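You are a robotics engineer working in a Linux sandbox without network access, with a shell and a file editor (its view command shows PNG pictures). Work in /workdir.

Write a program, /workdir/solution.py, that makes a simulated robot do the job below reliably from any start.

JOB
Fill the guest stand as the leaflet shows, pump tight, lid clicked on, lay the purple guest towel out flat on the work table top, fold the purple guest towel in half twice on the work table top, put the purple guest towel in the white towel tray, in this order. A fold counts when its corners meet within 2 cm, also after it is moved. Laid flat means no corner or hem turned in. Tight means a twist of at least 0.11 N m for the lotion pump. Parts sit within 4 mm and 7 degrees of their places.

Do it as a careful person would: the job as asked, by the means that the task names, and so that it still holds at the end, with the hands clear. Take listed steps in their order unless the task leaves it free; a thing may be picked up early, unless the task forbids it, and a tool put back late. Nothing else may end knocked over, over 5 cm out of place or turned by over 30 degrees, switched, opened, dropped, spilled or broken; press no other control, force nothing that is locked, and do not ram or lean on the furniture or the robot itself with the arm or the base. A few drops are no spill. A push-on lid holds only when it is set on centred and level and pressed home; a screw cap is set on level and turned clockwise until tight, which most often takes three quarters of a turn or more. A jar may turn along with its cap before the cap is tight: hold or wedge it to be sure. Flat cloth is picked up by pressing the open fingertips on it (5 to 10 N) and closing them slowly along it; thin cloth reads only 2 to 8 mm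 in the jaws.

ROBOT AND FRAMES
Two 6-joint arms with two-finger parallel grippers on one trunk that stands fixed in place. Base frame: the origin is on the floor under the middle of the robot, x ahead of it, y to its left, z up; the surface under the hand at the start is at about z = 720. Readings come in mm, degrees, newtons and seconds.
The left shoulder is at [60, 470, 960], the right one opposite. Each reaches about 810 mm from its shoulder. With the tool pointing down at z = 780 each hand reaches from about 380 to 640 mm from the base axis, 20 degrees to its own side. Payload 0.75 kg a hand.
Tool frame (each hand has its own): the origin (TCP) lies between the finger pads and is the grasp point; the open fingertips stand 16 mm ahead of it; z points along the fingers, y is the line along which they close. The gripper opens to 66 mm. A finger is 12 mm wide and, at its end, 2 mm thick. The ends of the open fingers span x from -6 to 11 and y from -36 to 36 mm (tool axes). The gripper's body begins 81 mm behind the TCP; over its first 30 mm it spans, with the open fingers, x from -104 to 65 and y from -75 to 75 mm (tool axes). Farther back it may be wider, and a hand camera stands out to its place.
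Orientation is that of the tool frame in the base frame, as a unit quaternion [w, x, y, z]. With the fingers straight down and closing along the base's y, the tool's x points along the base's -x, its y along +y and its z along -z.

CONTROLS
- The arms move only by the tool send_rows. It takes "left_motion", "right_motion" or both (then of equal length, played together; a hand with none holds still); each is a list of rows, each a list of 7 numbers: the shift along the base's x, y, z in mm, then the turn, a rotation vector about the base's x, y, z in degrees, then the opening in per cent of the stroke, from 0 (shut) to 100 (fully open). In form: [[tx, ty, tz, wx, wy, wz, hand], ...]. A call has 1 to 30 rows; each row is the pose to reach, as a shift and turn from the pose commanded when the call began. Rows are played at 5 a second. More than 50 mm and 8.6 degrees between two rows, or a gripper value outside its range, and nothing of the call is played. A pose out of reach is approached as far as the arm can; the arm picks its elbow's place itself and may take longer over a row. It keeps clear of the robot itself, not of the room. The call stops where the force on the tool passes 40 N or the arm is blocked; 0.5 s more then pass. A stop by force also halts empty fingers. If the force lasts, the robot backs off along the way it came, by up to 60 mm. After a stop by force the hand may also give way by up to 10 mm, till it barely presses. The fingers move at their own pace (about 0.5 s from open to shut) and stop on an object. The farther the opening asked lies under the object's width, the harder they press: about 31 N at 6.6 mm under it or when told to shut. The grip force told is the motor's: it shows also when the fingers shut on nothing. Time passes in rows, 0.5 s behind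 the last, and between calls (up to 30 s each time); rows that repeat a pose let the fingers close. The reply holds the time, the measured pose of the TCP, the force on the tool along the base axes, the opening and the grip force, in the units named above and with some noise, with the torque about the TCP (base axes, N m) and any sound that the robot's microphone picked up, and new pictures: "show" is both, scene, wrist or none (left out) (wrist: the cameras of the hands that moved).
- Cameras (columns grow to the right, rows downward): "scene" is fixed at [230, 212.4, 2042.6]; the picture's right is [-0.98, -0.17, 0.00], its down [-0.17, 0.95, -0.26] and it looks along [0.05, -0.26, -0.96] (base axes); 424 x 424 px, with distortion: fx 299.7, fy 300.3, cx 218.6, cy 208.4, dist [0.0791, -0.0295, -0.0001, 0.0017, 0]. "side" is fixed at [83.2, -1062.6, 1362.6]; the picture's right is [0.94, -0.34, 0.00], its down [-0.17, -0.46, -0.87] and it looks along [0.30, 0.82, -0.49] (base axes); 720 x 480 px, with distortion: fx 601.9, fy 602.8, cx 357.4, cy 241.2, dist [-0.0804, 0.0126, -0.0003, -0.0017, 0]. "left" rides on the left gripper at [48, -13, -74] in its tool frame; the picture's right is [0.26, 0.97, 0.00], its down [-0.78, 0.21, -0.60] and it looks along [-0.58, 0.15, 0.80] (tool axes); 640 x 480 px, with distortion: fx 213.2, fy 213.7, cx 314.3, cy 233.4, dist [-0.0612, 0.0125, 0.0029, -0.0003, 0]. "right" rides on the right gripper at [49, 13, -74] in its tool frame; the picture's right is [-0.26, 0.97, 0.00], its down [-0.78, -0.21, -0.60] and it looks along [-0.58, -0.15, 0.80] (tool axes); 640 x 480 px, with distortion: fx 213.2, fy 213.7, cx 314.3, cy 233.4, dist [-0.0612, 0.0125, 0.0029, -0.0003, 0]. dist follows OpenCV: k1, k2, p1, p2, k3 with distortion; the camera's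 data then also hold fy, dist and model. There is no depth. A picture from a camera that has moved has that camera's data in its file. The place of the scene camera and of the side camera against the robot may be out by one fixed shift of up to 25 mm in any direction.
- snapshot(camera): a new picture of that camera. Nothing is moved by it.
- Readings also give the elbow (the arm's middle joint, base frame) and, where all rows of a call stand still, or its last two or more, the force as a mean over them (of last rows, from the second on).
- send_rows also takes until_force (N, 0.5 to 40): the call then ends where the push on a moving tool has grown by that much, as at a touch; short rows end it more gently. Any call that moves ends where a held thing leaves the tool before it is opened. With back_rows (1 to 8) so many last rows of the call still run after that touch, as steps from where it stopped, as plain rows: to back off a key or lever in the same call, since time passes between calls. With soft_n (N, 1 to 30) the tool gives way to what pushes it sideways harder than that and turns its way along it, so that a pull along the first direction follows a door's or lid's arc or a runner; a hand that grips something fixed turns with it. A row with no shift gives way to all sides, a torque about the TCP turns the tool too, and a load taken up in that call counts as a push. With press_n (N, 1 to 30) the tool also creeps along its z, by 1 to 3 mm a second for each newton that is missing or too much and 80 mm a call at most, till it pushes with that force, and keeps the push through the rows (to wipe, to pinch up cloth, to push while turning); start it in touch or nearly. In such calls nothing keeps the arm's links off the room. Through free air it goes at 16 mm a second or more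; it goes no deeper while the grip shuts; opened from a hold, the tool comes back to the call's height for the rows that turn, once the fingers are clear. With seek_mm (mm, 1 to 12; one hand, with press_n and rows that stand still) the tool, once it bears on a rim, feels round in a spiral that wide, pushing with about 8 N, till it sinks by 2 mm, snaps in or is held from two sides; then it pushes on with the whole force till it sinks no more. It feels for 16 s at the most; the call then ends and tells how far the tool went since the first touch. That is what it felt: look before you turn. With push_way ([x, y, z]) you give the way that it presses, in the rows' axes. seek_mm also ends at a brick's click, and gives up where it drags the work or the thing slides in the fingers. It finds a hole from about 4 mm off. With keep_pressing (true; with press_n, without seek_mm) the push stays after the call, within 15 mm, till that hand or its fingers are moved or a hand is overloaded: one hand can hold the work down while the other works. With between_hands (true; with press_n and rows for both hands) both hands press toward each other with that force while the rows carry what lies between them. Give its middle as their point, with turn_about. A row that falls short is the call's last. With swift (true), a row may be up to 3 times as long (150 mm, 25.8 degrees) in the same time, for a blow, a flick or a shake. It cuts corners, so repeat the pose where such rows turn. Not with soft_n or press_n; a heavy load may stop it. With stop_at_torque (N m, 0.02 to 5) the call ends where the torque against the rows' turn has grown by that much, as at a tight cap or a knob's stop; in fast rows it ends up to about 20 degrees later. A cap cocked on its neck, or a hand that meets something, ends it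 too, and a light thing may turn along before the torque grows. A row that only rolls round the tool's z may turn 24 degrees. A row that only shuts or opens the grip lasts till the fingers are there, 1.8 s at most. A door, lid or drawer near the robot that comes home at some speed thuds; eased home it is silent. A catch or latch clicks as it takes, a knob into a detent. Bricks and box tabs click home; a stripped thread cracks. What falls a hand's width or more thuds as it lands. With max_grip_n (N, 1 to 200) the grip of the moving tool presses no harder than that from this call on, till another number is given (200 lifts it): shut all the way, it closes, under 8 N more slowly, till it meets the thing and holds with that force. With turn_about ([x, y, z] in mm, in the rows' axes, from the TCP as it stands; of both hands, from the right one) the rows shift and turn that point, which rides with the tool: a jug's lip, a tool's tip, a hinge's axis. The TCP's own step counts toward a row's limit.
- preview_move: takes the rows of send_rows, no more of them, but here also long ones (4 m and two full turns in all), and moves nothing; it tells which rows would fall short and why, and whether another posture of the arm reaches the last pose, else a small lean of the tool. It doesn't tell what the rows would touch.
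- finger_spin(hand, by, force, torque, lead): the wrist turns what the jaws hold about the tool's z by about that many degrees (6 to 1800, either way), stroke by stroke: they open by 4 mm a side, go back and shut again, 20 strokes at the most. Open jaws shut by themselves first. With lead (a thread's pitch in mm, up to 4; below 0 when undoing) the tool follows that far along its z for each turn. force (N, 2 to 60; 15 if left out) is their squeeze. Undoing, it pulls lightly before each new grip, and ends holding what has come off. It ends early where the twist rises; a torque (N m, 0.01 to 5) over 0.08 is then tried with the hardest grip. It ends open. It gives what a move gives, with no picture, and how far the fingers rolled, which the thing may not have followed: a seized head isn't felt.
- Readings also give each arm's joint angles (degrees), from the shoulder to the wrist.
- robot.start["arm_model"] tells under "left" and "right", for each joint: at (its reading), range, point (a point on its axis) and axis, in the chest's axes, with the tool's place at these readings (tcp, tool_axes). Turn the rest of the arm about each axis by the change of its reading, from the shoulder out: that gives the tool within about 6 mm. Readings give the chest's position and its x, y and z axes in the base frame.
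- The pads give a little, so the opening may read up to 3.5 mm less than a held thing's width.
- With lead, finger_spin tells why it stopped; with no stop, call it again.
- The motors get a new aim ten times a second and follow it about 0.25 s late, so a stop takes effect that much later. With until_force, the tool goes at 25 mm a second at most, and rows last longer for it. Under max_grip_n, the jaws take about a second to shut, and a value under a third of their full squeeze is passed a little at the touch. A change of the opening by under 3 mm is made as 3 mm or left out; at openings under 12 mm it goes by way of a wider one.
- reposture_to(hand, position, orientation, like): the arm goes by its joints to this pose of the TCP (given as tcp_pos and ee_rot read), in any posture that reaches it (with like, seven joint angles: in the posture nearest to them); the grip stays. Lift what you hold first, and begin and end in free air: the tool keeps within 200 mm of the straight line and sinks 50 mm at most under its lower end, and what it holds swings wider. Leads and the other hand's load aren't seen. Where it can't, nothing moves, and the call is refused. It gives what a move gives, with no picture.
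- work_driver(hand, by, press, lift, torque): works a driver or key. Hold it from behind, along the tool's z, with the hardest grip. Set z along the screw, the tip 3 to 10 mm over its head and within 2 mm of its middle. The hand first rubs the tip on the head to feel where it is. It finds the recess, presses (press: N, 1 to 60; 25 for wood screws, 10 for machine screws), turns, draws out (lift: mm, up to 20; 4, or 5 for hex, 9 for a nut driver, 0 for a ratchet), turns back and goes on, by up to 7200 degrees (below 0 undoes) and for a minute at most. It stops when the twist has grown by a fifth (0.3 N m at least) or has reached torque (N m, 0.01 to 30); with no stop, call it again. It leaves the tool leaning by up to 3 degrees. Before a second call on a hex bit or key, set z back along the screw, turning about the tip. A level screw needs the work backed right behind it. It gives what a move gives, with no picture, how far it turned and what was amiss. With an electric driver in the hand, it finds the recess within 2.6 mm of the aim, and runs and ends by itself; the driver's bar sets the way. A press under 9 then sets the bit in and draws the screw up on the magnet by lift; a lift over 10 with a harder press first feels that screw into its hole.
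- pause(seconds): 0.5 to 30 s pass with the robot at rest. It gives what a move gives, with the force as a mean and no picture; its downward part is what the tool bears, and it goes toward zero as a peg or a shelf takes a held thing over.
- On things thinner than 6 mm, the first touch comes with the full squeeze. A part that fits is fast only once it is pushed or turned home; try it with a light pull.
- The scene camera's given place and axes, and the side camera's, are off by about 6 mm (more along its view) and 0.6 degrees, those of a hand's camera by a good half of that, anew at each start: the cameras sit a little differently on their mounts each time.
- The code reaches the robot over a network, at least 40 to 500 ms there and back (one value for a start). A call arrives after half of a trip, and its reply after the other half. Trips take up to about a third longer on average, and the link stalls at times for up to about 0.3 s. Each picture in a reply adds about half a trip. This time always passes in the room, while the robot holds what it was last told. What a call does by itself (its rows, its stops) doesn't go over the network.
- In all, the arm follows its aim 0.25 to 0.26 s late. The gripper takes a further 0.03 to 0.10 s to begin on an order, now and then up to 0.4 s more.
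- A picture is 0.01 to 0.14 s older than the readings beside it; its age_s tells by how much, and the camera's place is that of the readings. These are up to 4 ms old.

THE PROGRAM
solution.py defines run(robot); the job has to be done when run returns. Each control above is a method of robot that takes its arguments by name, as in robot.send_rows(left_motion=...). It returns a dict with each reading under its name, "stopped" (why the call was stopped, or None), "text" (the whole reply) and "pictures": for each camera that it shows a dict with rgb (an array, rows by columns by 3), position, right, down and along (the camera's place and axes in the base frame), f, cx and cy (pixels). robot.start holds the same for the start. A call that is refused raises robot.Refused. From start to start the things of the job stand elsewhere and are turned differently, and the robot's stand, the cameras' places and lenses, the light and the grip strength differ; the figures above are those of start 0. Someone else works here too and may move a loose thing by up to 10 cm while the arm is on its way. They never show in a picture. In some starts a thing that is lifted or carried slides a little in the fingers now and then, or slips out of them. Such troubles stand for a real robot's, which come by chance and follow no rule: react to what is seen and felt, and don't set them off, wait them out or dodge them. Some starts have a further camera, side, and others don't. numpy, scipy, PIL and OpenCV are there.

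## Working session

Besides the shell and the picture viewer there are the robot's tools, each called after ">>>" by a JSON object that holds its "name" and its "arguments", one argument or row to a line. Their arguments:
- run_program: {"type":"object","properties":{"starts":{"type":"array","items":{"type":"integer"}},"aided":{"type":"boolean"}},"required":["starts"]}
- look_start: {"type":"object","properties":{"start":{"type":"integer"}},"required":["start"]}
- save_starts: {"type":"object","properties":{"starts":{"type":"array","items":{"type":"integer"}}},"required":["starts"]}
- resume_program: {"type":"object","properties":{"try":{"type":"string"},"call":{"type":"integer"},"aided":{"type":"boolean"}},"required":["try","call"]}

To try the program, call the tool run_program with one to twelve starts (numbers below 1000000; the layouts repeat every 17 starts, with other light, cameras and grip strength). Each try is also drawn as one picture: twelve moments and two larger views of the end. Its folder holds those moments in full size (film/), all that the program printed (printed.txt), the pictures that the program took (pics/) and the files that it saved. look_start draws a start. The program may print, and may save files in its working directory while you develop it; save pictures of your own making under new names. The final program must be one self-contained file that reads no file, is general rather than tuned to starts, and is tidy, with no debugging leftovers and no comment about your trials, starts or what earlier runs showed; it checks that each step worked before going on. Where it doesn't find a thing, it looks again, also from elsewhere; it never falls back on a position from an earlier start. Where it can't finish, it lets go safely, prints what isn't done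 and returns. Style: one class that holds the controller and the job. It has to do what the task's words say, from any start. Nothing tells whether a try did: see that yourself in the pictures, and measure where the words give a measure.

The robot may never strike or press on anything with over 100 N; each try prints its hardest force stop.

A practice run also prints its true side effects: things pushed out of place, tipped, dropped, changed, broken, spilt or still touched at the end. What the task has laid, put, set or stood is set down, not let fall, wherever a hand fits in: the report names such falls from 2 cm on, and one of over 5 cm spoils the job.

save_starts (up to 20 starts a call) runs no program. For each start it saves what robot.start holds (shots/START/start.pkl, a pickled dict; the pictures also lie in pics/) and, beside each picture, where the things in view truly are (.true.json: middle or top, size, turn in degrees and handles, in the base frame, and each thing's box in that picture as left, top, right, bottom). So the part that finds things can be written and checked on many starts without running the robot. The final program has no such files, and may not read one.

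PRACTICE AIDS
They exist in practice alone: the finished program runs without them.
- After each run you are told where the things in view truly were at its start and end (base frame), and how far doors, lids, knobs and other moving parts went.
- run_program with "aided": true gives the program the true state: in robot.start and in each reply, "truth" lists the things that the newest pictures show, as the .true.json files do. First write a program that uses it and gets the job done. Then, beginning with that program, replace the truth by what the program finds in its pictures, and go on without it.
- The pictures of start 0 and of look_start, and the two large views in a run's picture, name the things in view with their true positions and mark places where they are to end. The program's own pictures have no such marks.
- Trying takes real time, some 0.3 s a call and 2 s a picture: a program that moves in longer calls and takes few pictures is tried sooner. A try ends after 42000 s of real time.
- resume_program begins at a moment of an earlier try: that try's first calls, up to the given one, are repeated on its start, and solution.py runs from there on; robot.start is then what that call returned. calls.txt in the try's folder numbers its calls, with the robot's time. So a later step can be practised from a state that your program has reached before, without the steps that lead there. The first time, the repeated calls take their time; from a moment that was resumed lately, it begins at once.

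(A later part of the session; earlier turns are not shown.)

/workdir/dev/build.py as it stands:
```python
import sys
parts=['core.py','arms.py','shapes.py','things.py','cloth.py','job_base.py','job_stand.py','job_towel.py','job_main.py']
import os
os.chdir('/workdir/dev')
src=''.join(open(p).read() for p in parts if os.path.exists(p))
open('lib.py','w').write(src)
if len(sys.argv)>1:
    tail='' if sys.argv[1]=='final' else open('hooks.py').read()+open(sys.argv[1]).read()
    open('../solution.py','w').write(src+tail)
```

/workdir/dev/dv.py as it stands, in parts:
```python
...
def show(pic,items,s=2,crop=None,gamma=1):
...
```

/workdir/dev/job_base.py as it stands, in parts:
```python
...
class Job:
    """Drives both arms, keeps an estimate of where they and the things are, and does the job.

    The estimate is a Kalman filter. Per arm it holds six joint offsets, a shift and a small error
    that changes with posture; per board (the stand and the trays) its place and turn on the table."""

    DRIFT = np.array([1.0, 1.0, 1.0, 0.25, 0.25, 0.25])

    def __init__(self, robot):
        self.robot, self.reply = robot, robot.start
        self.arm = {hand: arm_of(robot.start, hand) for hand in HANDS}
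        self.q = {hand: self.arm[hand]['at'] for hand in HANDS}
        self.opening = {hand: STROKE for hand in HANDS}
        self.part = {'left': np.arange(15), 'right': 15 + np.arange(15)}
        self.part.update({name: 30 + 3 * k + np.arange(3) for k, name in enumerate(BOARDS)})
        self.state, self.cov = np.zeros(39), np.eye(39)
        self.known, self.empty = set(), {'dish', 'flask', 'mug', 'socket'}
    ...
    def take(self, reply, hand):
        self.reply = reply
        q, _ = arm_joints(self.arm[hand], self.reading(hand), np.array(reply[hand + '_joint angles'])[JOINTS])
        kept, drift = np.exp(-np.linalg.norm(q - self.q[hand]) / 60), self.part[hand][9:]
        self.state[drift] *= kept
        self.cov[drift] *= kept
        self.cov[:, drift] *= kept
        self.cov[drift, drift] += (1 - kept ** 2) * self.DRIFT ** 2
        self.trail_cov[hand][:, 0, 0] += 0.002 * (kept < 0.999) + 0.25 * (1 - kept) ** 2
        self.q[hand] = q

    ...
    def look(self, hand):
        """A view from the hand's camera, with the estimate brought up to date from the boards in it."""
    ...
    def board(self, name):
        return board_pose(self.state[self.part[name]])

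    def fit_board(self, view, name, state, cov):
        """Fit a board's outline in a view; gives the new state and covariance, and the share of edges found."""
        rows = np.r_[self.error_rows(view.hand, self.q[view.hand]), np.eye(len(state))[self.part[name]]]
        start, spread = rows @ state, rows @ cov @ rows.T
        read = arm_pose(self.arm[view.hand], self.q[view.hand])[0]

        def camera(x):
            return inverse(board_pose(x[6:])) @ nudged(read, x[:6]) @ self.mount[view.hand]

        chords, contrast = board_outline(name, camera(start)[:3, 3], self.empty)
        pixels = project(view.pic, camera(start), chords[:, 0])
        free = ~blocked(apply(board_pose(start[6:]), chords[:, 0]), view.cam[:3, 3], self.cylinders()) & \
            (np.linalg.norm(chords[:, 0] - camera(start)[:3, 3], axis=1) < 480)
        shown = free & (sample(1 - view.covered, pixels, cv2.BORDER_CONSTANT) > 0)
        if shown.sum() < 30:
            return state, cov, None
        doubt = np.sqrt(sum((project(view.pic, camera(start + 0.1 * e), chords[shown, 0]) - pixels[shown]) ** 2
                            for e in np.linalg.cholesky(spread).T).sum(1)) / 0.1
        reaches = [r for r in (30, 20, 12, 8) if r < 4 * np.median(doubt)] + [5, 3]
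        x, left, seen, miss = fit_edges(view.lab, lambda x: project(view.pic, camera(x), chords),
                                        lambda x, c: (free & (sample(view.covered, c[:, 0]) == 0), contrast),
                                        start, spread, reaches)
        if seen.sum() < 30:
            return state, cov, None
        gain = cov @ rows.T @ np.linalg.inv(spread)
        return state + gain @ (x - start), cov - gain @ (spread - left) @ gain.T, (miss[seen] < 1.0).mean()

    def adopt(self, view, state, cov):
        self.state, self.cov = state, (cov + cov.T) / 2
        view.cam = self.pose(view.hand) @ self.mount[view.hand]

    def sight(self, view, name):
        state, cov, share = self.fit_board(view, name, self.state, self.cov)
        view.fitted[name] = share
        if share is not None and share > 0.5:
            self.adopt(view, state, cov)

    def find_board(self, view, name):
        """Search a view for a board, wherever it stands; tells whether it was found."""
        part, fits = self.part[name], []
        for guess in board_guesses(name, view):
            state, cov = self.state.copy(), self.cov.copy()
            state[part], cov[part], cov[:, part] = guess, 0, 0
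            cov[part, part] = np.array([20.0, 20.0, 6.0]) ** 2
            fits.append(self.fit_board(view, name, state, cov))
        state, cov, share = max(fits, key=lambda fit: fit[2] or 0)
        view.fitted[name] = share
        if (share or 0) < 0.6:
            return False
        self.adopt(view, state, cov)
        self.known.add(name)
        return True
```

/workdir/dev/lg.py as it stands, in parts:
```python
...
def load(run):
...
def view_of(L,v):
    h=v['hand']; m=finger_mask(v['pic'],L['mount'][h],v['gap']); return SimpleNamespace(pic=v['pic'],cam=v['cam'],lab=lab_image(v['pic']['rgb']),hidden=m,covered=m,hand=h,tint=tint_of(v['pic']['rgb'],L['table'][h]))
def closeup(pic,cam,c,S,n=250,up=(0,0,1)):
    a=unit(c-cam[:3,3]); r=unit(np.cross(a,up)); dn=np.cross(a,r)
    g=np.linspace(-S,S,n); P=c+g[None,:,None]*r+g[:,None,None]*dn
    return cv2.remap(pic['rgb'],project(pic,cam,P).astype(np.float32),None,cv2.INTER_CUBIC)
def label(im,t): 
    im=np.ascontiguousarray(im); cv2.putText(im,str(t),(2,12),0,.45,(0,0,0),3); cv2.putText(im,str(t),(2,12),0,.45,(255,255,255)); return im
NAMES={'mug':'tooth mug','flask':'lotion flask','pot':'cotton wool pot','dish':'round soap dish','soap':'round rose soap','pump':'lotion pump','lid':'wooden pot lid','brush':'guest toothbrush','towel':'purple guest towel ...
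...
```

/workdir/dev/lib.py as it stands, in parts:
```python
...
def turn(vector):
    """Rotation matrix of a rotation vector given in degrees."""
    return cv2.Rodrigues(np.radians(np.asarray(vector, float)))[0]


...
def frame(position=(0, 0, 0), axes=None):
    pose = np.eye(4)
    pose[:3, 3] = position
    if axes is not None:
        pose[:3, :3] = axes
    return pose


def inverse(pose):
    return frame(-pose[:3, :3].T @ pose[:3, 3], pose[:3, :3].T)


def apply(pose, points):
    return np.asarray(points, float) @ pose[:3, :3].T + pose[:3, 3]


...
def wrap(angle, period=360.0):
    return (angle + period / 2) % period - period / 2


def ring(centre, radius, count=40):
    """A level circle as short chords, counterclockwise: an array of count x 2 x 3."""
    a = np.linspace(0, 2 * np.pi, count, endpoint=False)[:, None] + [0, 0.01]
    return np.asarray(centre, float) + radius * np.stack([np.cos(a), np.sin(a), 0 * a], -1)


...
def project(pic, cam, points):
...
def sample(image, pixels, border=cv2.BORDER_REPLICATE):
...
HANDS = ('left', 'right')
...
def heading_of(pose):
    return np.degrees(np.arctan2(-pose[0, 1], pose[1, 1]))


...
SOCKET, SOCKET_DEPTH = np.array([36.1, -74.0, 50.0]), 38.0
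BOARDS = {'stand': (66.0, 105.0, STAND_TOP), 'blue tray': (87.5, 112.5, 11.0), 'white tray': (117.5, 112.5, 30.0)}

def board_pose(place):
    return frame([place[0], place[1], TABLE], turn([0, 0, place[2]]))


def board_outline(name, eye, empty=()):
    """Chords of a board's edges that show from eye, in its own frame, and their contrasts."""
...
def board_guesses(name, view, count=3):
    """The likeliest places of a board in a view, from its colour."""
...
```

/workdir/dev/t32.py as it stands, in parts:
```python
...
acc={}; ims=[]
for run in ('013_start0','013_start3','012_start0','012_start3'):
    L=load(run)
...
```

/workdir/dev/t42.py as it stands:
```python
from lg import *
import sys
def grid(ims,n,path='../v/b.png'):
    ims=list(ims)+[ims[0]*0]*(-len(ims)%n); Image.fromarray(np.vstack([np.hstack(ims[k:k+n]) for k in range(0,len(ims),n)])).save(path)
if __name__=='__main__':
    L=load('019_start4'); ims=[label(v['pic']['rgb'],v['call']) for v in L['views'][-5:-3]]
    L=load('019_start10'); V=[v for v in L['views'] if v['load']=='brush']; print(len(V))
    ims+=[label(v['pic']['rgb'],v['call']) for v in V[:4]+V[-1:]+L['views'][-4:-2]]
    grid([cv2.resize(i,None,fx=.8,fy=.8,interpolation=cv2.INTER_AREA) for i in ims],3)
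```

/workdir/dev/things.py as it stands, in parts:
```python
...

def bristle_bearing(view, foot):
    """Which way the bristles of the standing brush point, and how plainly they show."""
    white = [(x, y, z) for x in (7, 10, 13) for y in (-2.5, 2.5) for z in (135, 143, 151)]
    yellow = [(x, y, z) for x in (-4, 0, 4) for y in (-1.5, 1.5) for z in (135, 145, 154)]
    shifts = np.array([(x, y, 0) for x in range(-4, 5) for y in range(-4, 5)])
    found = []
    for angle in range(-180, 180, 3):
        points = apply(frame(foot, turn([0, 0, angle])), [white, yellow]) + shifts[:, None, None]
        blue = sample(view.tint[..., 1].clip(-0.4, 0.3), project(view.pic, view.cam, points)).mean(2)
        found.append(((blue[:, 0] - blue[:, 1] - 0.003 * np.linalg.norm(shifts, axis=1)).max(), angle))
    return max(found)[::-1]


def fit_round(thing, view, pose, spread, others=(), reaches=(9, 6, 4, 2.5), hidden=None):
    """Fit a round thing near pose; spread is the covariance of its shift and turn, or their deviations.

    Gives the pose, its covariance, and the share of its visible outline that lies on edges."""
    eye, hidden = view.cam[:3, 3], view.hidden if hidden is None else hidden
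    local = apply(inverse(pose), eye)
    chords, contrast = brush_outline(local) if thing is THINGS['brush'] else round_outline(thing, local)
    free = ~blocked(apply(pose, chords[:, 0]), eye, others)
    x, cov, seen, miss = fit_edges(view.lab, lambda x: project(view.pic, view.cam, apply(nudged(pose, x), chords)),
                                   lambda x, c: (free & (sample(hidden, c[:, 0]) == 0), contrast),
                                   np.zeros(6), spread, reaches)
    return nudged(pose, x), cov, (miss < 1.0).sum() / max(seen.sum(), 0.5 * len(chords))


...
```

```bash
cd /workdir/dev; cat t26.py; python3 t26.py 020_start10 lid 170 180; grep -A3 'aligned' ../runs/018_start0/log.txt | grep -B3 -A1 ' lid ' | head; grep -B4 '  lid' ../runs/018_start*/log.txt | cut -c1-150; cat > t44.py <<'E'
from t42 import *
ims=[]
for run in ('020_start4','020_start10'):
  L=load(run)
  for v in L['views']:
    if 'brush' in v['stands'] and v['load'] is None and abs(v['pose'][2,3]-930)<12 and len(ims)<6:
        c=apply(v['boards']['stand'],SOCKET+[0,0,103]); im=closeup(v['pic'],v['cam'],c,32,260,up=-v['cam'][:3,1]); ims.append(label(im,v['call']))
V=[v for v in L['views'] if v['load']=='lid'][-12:-6]
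for v in V:
    c=apply(v['boards']['stand'],[-32,-52,45]); ims.append(label(closeup(v['pic'],v['cam'],c,45,260,up=-v['cam'][:3,1]),v['call']))
grid(ims,6)
E
python3 t44.py
```

```text
from lg import *
import sys
np.set_printoptions(precision=1,suppress=True,linewidth=200)
run,name,a,b=sys.argv[1],sys.argv[2],int(sys.argv[3]),int(sys.argv[4])
L=pickle.load(open(f'../runs/{run}/log.pkl','rb'))
for i,l in enumerate(L['log']):
    if not a<=i+1<=b: continue
    r=l['reply']; T={t['name']:t for t in r.get('truth') or []}
    t=T.get(NAMES[name]); s=T.get('guest stand')
    p=None
    if t and s: p=apply(inverse(board_pose([*s['centre'][:2], s['yaw'] + 90])), [*t['centre'][:2], t['foot_top_z'][0]]), t['tilt'], t['yaw']
    m=l['args'].get('right_motion')
    print(i+1,l['name'],None if m is None else (len(m),np.round(m[-1],1)),r.get('right_tcp_pos'),r.get('right_opening'),r.get('right_force'),p,r.get('stopped'))
170 send_rows (2, array([ 1. , -0.1,  0.7,  0.1, -0.2, -0. , 54.5])) [358.6, -447.5, 771.0] 35.8 [1.2, 0.6, -0.7] (array([-230.5,  -41. ,    5. ]), 0, -118.0) None
171 send_rows (6, array([  0.9,  -0.9, -18.3,  -0.2,  -0.1,  -0.2,  54.5])) [362.3, -449.1, 753.3] 35.8 [3.2, 0.3, -1.7] (array([-230.5,  -41. ,    5. ]), 0, -118.0) None
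172 send_rows (3, array([-1.1,  0.1, -0.2, -0. ,  0.1, -0. , 54.5])) [361.4, -448.7, 753.3] 35.8 [4.2, 0.1, -0.4] (array([-230.5,  -41. ,    5. ]), 0, -118.0) None
173 send_rows (2, array([-0.3,  0.1, -0.1,  0. ,  0. , -0.1, 54.5])) [361.2, -449.0, 753.2] 35.8 [1.0, -0.9, -0.9] (array([-230.5,  -41. ,    5. ]), 0, -118.0) None
174 send_rows (6, array([0. , 0. , 0. , 0. , 0. , 0. , 1.5])) [360.3, -447.8, 753.3] 12.5 [1.5, 0.1, 0.5] (array([-230.4,  -40. ,    5. ]), 0, -118.0) None
175 send_rows (16, array([201.2,   4.8,  71.3,   2. ,  -2. ,  31.6,   1.5])) [558.1, -443.0, 815.7] 12.5 [-2.4, -0.1, -1.5] (array([-33.6, -48.3,  67. ]), 0, -88.0) None
176 send_rows (5, array([  2.1,  -1.9, -11.4,  -0.4,  -0.1,  -0.1,   1.5])) [561.9, -447.1, 803.8] 12.5 [5.8, 0.6, -0.3] (array([-29.8, -52.5,  55. ]), 0, -88.0) None
177 send_rows (2, array([-0.2,  0.3, -1.6, -0. , -0.1,  0.2,  1.5])) [559.4, -446.3, 800.1] 12.5 [8.7, -0.4, -2.4] (array([-32.7, -51.4,  51. ]), 0, -88.0) None
178 send_rows (2, array([ 0.2,  0.4,  0.1, -0.1, -0.1,  0. ,  1.5])) [560.4, -446.1, 803.5] 12.5 [-4.4, 0.3, -1.6] (array([-30.7, -51.5,  54. ]), 0, -88.0) None
179 send_rows (6, array([ 0.7, -0.1, -9.8, -0.1,  0. , -0.1,  1.5])) [562.7, -445.6, 798.5] 12.5 [-8.3, 0.3, 2.8] (array([-28.7, -51.6,  50. ]), 0, -88.0) None
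180 send_rows (3, array([-0.4,  0.1, 11.1,  0. , -0. ,  0.1,  1.5])) [560.6, -445.6, 803.3] 12.5 [-3.5, -0.8, -1.6] (array([-30.7, -51.5,  54. ]), 1, -88.0) None
--
  aligned 3 [0.9 0.8 1.1]
  parked 5.233026339932167
TRUE lid [-144.  -14.    5.] tilt 0 yaw -103.0
== pot 164
../runs/018_start0/log.txt-  aligned 2 [-0.5  0.4 -1. ]
../runs/018_start0/log.txt-    press [-0.1  0.3 -0. ] [-2.1, 0.0, 17.9] -2.5902247172280113 ['heard: snap']
../runs/018_start0/log.txt-    press [-1.4  0.3 -0. ] [-5.0, -0.4, 3.5] -2.71728906684325 []
../runs/018_start0/log.txt-    press [ 0.2 -0.  -0. ] [-4.2, -1.1, 21.6] -3.0859373701241566 []
../runs/018_start0/log.txt:  lid 12 [0.5 0.  0.3] heard: snap
--
../runs/018_start6/log.txt-    load 1 0.95 [ 2.5  0.1 27.6] [0. 0.]
../runs/018_start6/log.txt-    under 0.0 [ 0.8 -2.   0. ]
../runs/018_start6/log.txt-  aligned 3 [-0.1 -0.3  0.4]
../runs/018_start6/log.txt-    press [ 1.3  0.5 -0. ] [3.0, -0.2, 13.1] -2.0035740245865554 ['heard: snap']
../runs/018_start6/log.txt:  lid 12 [1.7 0.5 0.2] heard: snap
```

View /workdir/v/b.png

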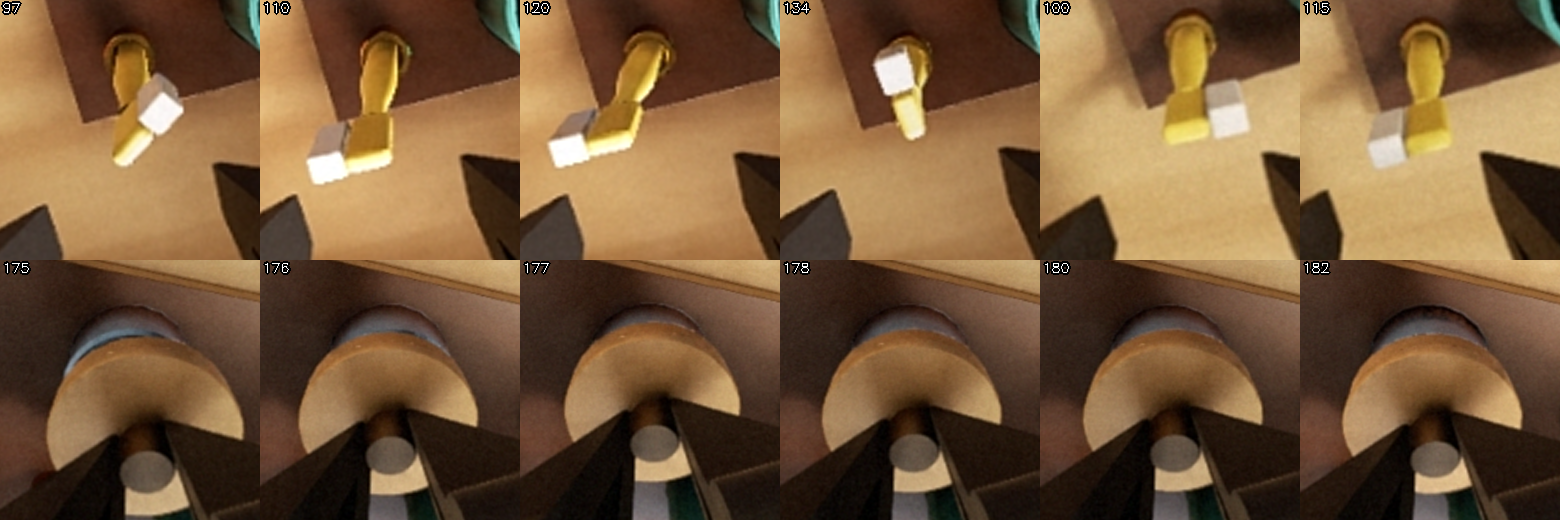

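```bash
cd /workdir/dev; python3 - <<'E'
s=open('things.py').read()
a=s.index("def bristle_bearing("); b=s.index("def fit_round(")
s=s[:a]+'''def box_corners(low, high):
    return np.array(np.meshgrid(*zip(low, high))).reshape(3, -1).T.astype(float)


def fit_brush_head(view, foot):
    """How far the standing brush's top is off its axis (x, y), which way its bristles point, and how well that fits."""
    handle = [np.r_[ring((0, 0, a), p, 8)[:, 0], ring((0, 0, b), q, 8)[:, 0]] for p, a, q, b in ((6, 45, 6, 87), (6, 87, 3.6, 128))]
    head, bristles = box_corners((-5.2, -2.8, 128), (5.2, 2.8, 155)), box_corners((5, -4, 130), (14, 4, 152))
    corner = project(view.pic, view.cam, foot + [0, 0, 140]) - 70
    tint = sample(view.tint, corner + np.dstack(np.meshgrid(*[np.arange(280) / 2] * 2)))
    white = np.clip((tint[..., 1] - 0.7 * tint[..., 0]) / 0.35, 0, 1) - 0.5
    yellow = np.clip((-tint[..., 1] - 0.5 * tint[..., 0]) / 0.35, 0, 1) - 0.5

    def agreement(x):
        pose = frame(foot, turn(np.degrees([-x[1], x[0], 0]) / 150) @ turn([0, 0, x[2]]))
        parts = [(part, 1) for part in handle] + [(head, 1), (bristles, 2)][::1 if apply(inverse(pose), view.cam[:3, 3])[0] > 5 else -1]
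        labels = np.zeros(white.shape, np.uint8)
        for points, label in parts:
            pixels = 16 * (project(view.pic, view.cam, apply(pose, points)) - corner)
            cv2.fillConvexPoly(labels, cv2.convexHull(pixels.astype(np.int32)), label, cv2.LINE_8, 3)
        votes = yellow[labels == 1], white[labels == 2]
        return votes[0].sum() + 2 * votes[1].sum(), 0.5 + min(votes[0].mean(), votes[1].mean())

    best = np.array(max(((x, y, a) for x in range(-8, 9, 4) for y in range(-8, 9, 4) for a in range(-180, 180, 24)), key=agreement), float)
    for size in (2, 2, 1, 1, 0.5, 0.5, 0.25):
        best = max(best + size * np.array(np.meshgrid(*[(0, -1, 1)] * 3)).reshape(3, -1).T * [1, 1, 5], key=agreement)
    return best[:2], wrap(best[2]), agreement(best)[1]


'''+s[b:]
open('things.py','w').write(s)
E
python3 build.py; cat > t44.py <<'E'
from t42 import *
import time
for run in ('020_start4','020_start10','019_start10'):
  L=load(run)
  for v in L['views']:
    if 'brush' in v['stands'] and v['load'] is None and (abs(v['pose'][2,3]-930)<12) and np.linalg.norm(v['pose'][:2,3]-apply(v['boards']['stand'],SOCKET)[:2])<20:
        t0=time.time(); r=fit_brush_head(view_of(L,v),apply(v['boards']['stand'],SOCKET-[0,0,39.5])); T=v['truth']; t=T[NAMES['brush']]; s=T['guest stand']
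        c=apply(inverse(board_pose([*s['centre'][:2], s['yaw'] + 90])),t['centre'])[:2]-SOCKET[:2]-4*turn([0,0,t['yaw']-s['yaw']-90])[:2,0]
        print(v['call'],r[0],round(r[1]-heading_of(v['boards']['stand'])),round(r[2],2),'true',t['yaw']-s['yaw']-90,t['tilt'],c,round(time.time()-t0,2))
E
python3 t44.py
```

```text
97 [-2.   -0.25] 103 0.72 true 124.0 0 [1.14 0.68] 0.23
110 [-0.5  -5.25] -72 0.84 true -90.0 3 [ 0.9 -3. ] 0.15
120 [-5.25 -7.75] -74 0.81 true -90.0 4 [-1.1 -4. ] 0.14
134 [-7.5  5. ] -151 0.37 true -176.0 3 [-3.11  0.28] 0.15
100 [-4.   5.5] 71 0.79 true 86.0 1 [-0.05 -0.99] 0.15
115 [-2.25 -0.25] -79 0.72 true -90.0 0 [ 0.87 -0.04] 0.15
144 [-3.25  1.25] 70 0.81 true 80.0 0 [-0.57  0.36] 0.14
```

```bash
cd /workdir/dev; cat > t45.py <<'E'
from t42 import *
ims=[]
for run,calls in (('020_start4',(97,)),('020_start10',(100,115)),('019_start10',(143,144,145))):
  L=load(run)
  for v in L['views']:
    if v['call'] in calls:
        T=v['truth']; t=T[NAMES['brush']]; s=T['guest stand']; P=v['boards']['stand']@frame(SOCKET-[0,0,39.5],turn([0,0,t['yaw']-s['yaw']-90]))
        c=project(v['pic'],v['cam'],apply(P,[0,0,145])).astype(int); S=7
        im=cv2.resize(v['pic']['rgb'][c[1]-36:c[1]+30,c[0]-33:c[0]+33],None,fx=S,fy=S,interpolation=cv2.INTER_CUBIC)
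        for B,col in((box_corners((-5.2,-2.8,128),(5.2,2.8,155)),(255,0,0)),(box_corners((5,-4,130),(14,4,152)),(0,0,255))):
            px=((project(v['pic'],v['cam'],apply(P,B))-(c-[33,36])+.5)*S).astype(int)
            for i in range(8):
                for j in range(i):
                    if (B[i]!=B[j]).sum()==1: cv2.line(im,tuple(px[i]),tuple(px[j]),col,1)
        ims.append(label(im,v['call']))
grid(ims,3)
E
python3 t45.py
```

```text
(no output)
```

View /workdir/v/b.png

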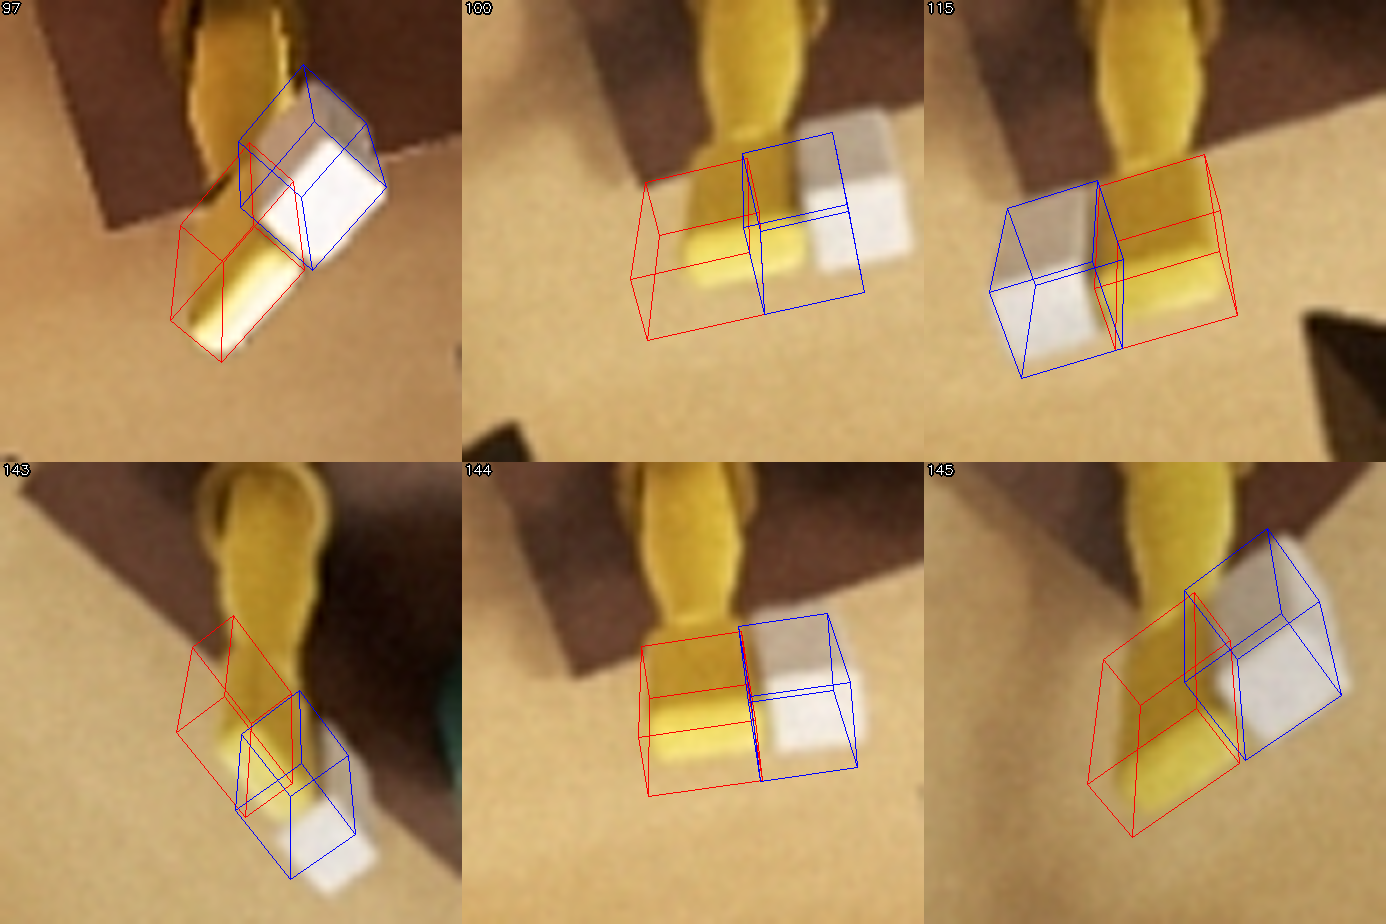

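```bash
cd /workdir/dev; cat > t45.py <<'E'
from t42 import *
ims=[]
for run,calls in (('020_start10',(100,115)),('019_start10',(143,))):
  L=load(run)
  print([(v['call'],{k:None if s is None else round(float(s),2) for k,s in v['fitted'].items()}) for v in L['views'] if calls[0]-16<v['call']<=calls[-1]])
  for v in L['views']:
    if v['call'] in calls:
        it=[]
        for b in('stand','blue tray'):
            B=v['boards'][b]; ch,_=board_outline(b,apply(inverse(B),v['cam'][:3,3]),{'socket','dish'}); it.append((project(v['pic'],v['cam'],apply(B,ch[:,0])),(0,255,0)))
        ims.append(label(show(v['pic'],it,2,(200,0,500,280))[:560,:600],v['call']))
grid(ims,3)
E
python3 t45.py
```

```text
[(87, {'blue tray': 1.0, 'stand': None}), (89, {'blue tray': 0.97, 'stand': 0.36}), (90, {'blue tray': None, 'stand': 1.0}), (91, {'blue tray': None, 'stand': 0.98}), (92, {'blue tray': None, 'stand': 0.93}), (93, {'blue tray': None, 'stand': 0.97}), (94, {'blue tray': None, 'stand': 0.95}), (100, {'blue tray': None, 'stand': 0.58}), (115, {'blue tray': None, 'stand': 0.88})]
[(130, {'blue tray': None, 'stand': None}), (131, {'blue tray': None, 'stand': 0.42}), (132, {'blue tray': None, 'stand': None}), (133, {'blue tray': None, 'stand': 0.44}), (134, {'blue tray': None, 'stand': 0.41}), (135, {'blue tray': None, 'stand': 0.44}), (141, {'blue tray': None, 'stand': 0.87}), (143, {'blue tray': 0.98, 'stand': 0.39})]
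```

View /workdir/v/b.png

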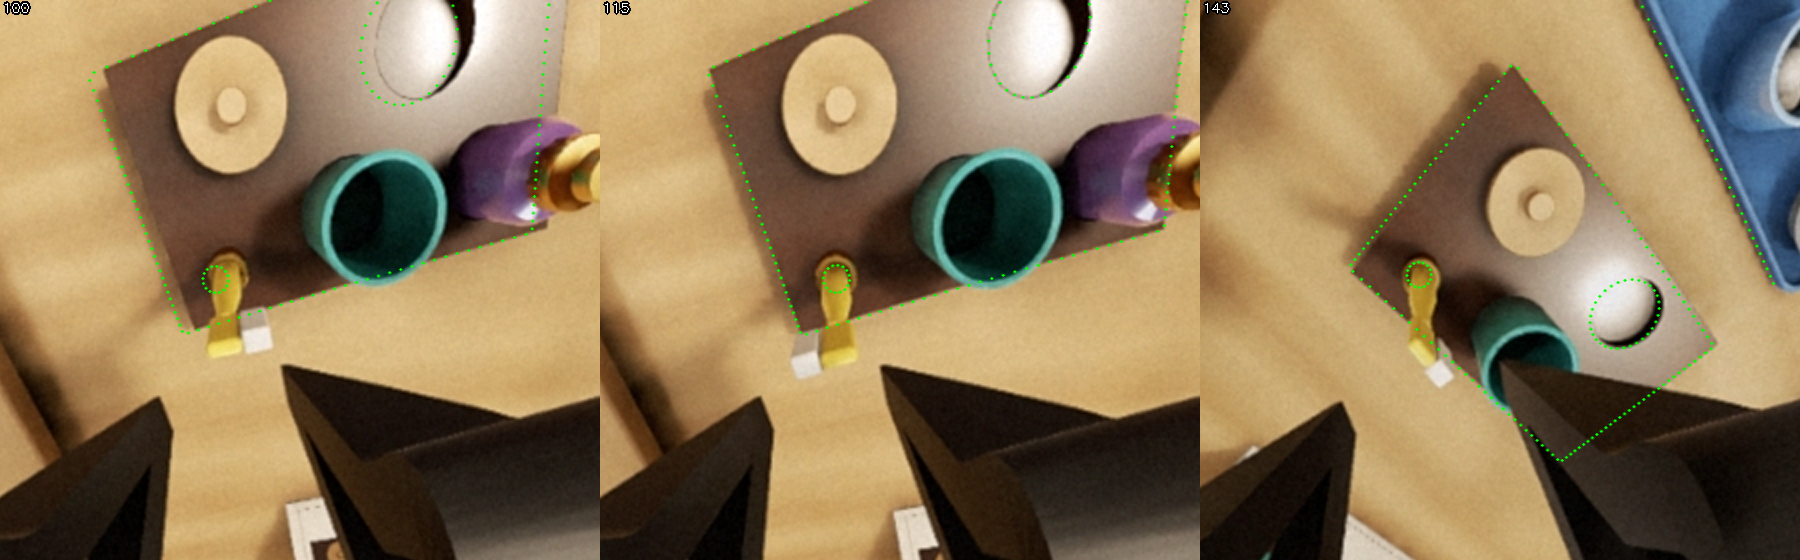

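```bash
cd /workdir/dev; python3 - <<'E'
s=open('job_base.py').read()
s=s.replace("""        \"\"\"Fit a board's outline in a view; gives the new state and covariance, and the share of edges found.\"\"\"""","""        \"\"\"Fit a board's outline in a view; gives the new state and covariance, the share of its edges
        that were found and how many those are.\"\"\"""")
s=s.replace("return state, cov, None","return state, cov, 0.0, 0")
s=s.replace("""        return state + gain @ (x - start), cov - gain @ (spread - left) @ gain.T, (miss[seen] < 1.0).mean()""","""        found = miss[seen] < 1.0
        return state + gain @ (x - start), cov - gain @ (spread - left) @ gain.T, found.mean(), found.sum()""")
a=s.index("    def sight(self"); 
s=s[:a]+'''    def sight(self, view, name):
        """Update the estimate from a board; where it fits poorly, the arm or the board may have shifted."""
        state, cov, share, found = self.fit_board(view, name, self.state, self.cov)
        view.fitted[name] = share,
        if found and share < 0.75:
            wider, loose = self.cov.copy(), np.r_[self.part[view.hand][9:], self.part[name]]
            wider[loose, loose] += np.r_[3 * self.DRIFT, 2.5, 2.5, 0.8] ** 2
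            again = self.fit_board(view, name, self.state, wider)
            view.fitted[name] += again[2],
            if again[2] > share + 0.12:
                state, cov, share, found = again
        if share > 0.55:
            self.adopt(view, state, cov)
        elif found and self.find_board(view, name, 0.75, 70):
            view.fitted[name] += 'found',

    def find_board(self, view, name, least=0.6, edges=30):
        """Search a view for a board, wherever it stands; tells whether it was found."""
        part, fits = self.part[name], []
        for guess in board_guesses(name, view):
            state, cov = self.state.copy(), self.cov.copy()
            state[part], cov[part], cov[:, part] = guess, 0, 0
            cov[part, part] = np.array([20.0, 20.0, 6.0]) ** 2
            fits.append(self.fit_board(view, name, state, cov))
        state, cov, share, found = max(fits, key=lambda fit: fit[3])
        if share < least or found < edges:
            return False
        self.adopt(view, state, cov)
        self.known.add(name)
        return True
'''
open('job_base.py','w').write(s)
s=open('things.py').read()
s=s.replace("box_corners((-5.2, -2.8, 128), (5.2, 2.8, 155)), box_corners((5, -4, 130), (14, 4, 152))","box_corners((-5.3, -2.3, 128), (5.3, 2.3, 154.5)), box_corners((6, -3.5, 130), (14, 3.5, 152))")
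s=s.replace("0.7 * tint[..., 0]) / 0.35, 0, 1)","0.7 * tint[..., 0]) / 0.25, 0, 1)").replace("0.5 * tint[..., 0]) / 0.35, 0, 1)","0.5 * tint[..., 0]) / 0.25, 0, 1)")
open('things.py','w').write(s)
E
python3 build.py; cat > replay.py <<'E'
from t42 import *
def replay(run):
    """yields (J, view, record) with the filter run anew over a logged try"""
    L=load(run); r=SimpleNamespace(start=L['start']); J=Job(r); V=list(L['views'])
    for k in range(len(L['log'])+1):
        if k and 'right_tcp_pos' in L['log'][k-1]['reply']:
            for h in HANDS: J.take(L['log'][k-1]['reply'],h)
        while V and V[0]['call']==k:
            v=V.pop(0); J.stands,J.load,J.in_hand=v['stands'],v['load'],v['in_hand']; J.fresh={v['hand']:v['pic']}
            J.empty={n for n in('dish','flask','mug') if n not in J.stands or J.stands[n][0]!='stand' }|({'socket'} if 'brush' not in J.stands else set())
            if 'lid' in J.stands and J.stands['lid'][0]!='stand' and J.stands.get('pot',[0])[0]!='stand': J.empty.add('pot')
            w=J.look(v['hand'])
            for b in BOARDS:
                if b not in J.known and (b!='white tray' or v['hand']=='left'): J.find_board(w,b)
            yield J,w,v
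if __name__=='__main__':
  for run in sys.argv[1:]:
    out=[]
    for J,w,v in replay(run):
        out+=['%d%s:%s'%(v['call'],b[0],'/'.join(x if isinstance(x,str) else '%.2f'%x for x in s)) for b,s in w.fitted.items() if len(s)>1]
        if 'brush' in v['stands'] and v['load'] is None and (abs(v['pose'][2,3]-930)<12) and np.linalg.norm(v['pose'][:2,3]-apply(v['boards']['stand'],SOCKET)[:2])<20:
            r=fit_brush_head(w,apply(J.board('stand'),SOCKET-[0,0,39.5])); T=v['truth']; t=T[NAMES['brush']]; s=T['guest stand']
            c=apply(inverse(board_pose([*s['centre'][:2], s['yaw'] + 90])),t['centre'])[:2]-SOCKET[:2]-4*turn([0,0,t['yaw']-s['yaw']-90])[:2,0]
            print(v['call'],r[0],round(r[1]-heading_of(J.board('stand'))),round(r[2],2),'true',t['yaw']-s['yaw']-90,t['tilt'],c)
    print(run,*out)
E
python3 replay.py 020_start4 020_start10 019_start10 018_start0
```

```text
97 [0.5 0.5] 119 0.77 true 124.0 0 [1.14 0.68]
110 [ 0.25 -5.  ] -76 0.91 true -90.0 3 [ 0.9 -3. ]
120 [-4.5  -7.75] -79 0.88 true -90.0 4 [-1.1 -4. ]
134 [-6.5  5. ] -155 0.46 true -176.0 3 [-3.11  0.28]
020_start4 36s:0.55/0.60 37s:0.35/0.35 38s:0.36/0.45 72s:0.74/0.74 73s:0.68/0.86 86s:0.39/0.82
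100 [-2.75  0.25] 77 0.94 true 86.0 1 [-0.05 -0.99]
115 [-0.75 -0.75] -85 0.88 true -90.0 0 [ 0.87 -0.04]
020_start10 19s:0.72/0.96 25s:0.73/0.71 28s:0.70/0.70 29s:0.66/0.71 43s:0.67/0.71 44s:0.71/0.76 45s:0.54/0.77 46s:0.52/0.77 50s:0.72/0.75 51s:0.73/0.70 52s:0.73/0.73 53s:0.68/0.71 54s:0.71/0.76 89s:0.39/0.85 100s:0.57/0.93 117s:0.55/0.77 177s:0.73/0.92
144 [-2.75  0.  ] 74 0.93 true 80.0 0 [-0.57  0.36]
019_start10 19s:0.66/0.94 24s:0.72/0.72 26s:0.71/0.71 27s:0.73/0.76 32s:0.70/0.75 50s:0.60/0.70 51s:0.66/0.76 52s:0.66/0.73 55s:0.71/0.72 56s:0.72/0.74 57s:0.69/0.71 58s:0.69/0.71 88s:0.39/0.85 102s:0.70/0.81 105s:0.69/0.85 113s:0.46/0.68 114s:0.69/0.69 118s:0.31/0.59 119s:0.50/0.80 120s:0.74/0.74 121s:0.55/0.61 122s:0.55/0.67 123s:0.61/0.61 133s:0.73/0.85 143s:0.65/0.65
018_start0 21s:0.63/0.86 25s:0.64/0.64 26s:0.75/0.76 27s:0.69/0.68 28s:0.46/0.67 29s:0.71/0.73 34s:0.73/0.74 43s:0.66/0.67 44s:0.64/0.71 47s:0.70/0.68 48s:0.67/0.69 57b:0.59/0.75 72b:0.69/0.98 72s:0.73/0.73 88b:0.71/1.00 89s:0.63/0.75 111s:0.72/0.73 152b:0.09/1.00
```

```bash
cd /workdir/dev; python3 - <<'E'
s=open('job_base.py').read()
s=s.replace("""        self.cov[drift, drift] += (1 - kept ** 2) * self.DRIFT ** 2
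""","""        self.cov[drift, drift] += (1 - kept ** 2 + self.PLAY * (kept < 0.999)) * self.DRIFT ** 2
        self.cov[range(30, 39), range(30, 39)] += self.CREEP * np.tile([1, 1, 0.1], 3) * (kept < 0.999)
""")
s=s.replace("""    DRIFT = np.array([1.0, 1.0, 1.0, 0.25, 0.25, 0.25])
""","""    DRIFT = np.array([1.0, 1.0, 1.0, 0.25, 0.25, 0.25])
    PLAY, CREEP = 0.0, 0.0
""")
open('job_base.py','w').write(s)
E
python3 build.py; cat > t46.py <<'E'
from replay import *
from multiprocessing import Pool
def ev(a):
    run,(D,P,C)=a; Job.DRIFT=np.array([1,1,1,.25,.25,.25])*D; Job.PLAY=P; Job.CREEP=C
    E=[]; prev=None; retry=0
    for J,w,v in replay(run):
        retry+=sum(len(s)>1 and s[1]>s[0]+.12 for s in w.fitted.values())
        if prev and v['load']==prev[0]:
            n,tool,B,T=prev; t=T[NAMES[n]]; s=T['guest stand']
            tr=apply(inverse(board_pose([*s['centre'][:2], s['yaw'] + 90])),[*t['centre'][:2],t['foot_top_z'][0]])
            if abs(tr[0])<70 and t['tilt']<2: E.append((inverse(B)@tool@v['in_hand'])[:3,3]-tr)
        prev=(v['load'],J.pose('right'),J.board('stand'),v['truth']) if v['load'] in('mug','flask','pot','dish','lid','soap') else None
    return np.array(E),retry
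runs=['020_start4','020_start10','019_start10','018_start0','018_start6','013_start0']
for par in ((1,0,0),(1,.1,.01),(1.5,.05,.01),(2,.05,.01),(2,.2,.03),(3,.1,.03)):
    with Pool(6) as p: R=p.map(ev,[(r,par) for r in runs])
    E=np.concatenate([r[0] for r in R]); print(par,len(E),'mean',E.mean(0),'sd',E.std(0),'max',np.abs(E).max(0),'retries',sum(r[1] for r in R),flush=True)
E
nproc; OMP_NUM_THREADS=1 timeout 570 python3 t46.py
```

```text
2
(1, 0, 0) 118 mean [ 0.09 -0.17  0.83] sd [0.58 0.43 0.61] max [1.87 1.43 2.48] retries 30
(1, 0.1, 0.01) 118 mean [ 0.08 -0.19  0.82] sd [0.58 0.45 0.62] max [1.87 1.39 2.48] retries 18
(1.5, 0.05, 0.01) 118 mean [ 0.07 -0.2   0.82] sd [0.6  0.49 0.63] max [1.91 1.61 2.54] retries 16
(2, 0.05, 0.01) 118 mean [ 0.05 -0.21  0.82] sd [0.63 0.54 0.66] max [2.03 1.92 2.62] retries 14
(2, 0.2, 0.03) 118 mean [ 0.03 -0.2   0.84] sd [0.62 0.54 0.66] max [2.02 1.87 2.65] retries 6
(3, 0.1, 0.03) 118 mean [ 0.03 -0.19  0.82] sd [0.65 0.61 0.74] max [2.24 2.27 2.81] retries 7
```

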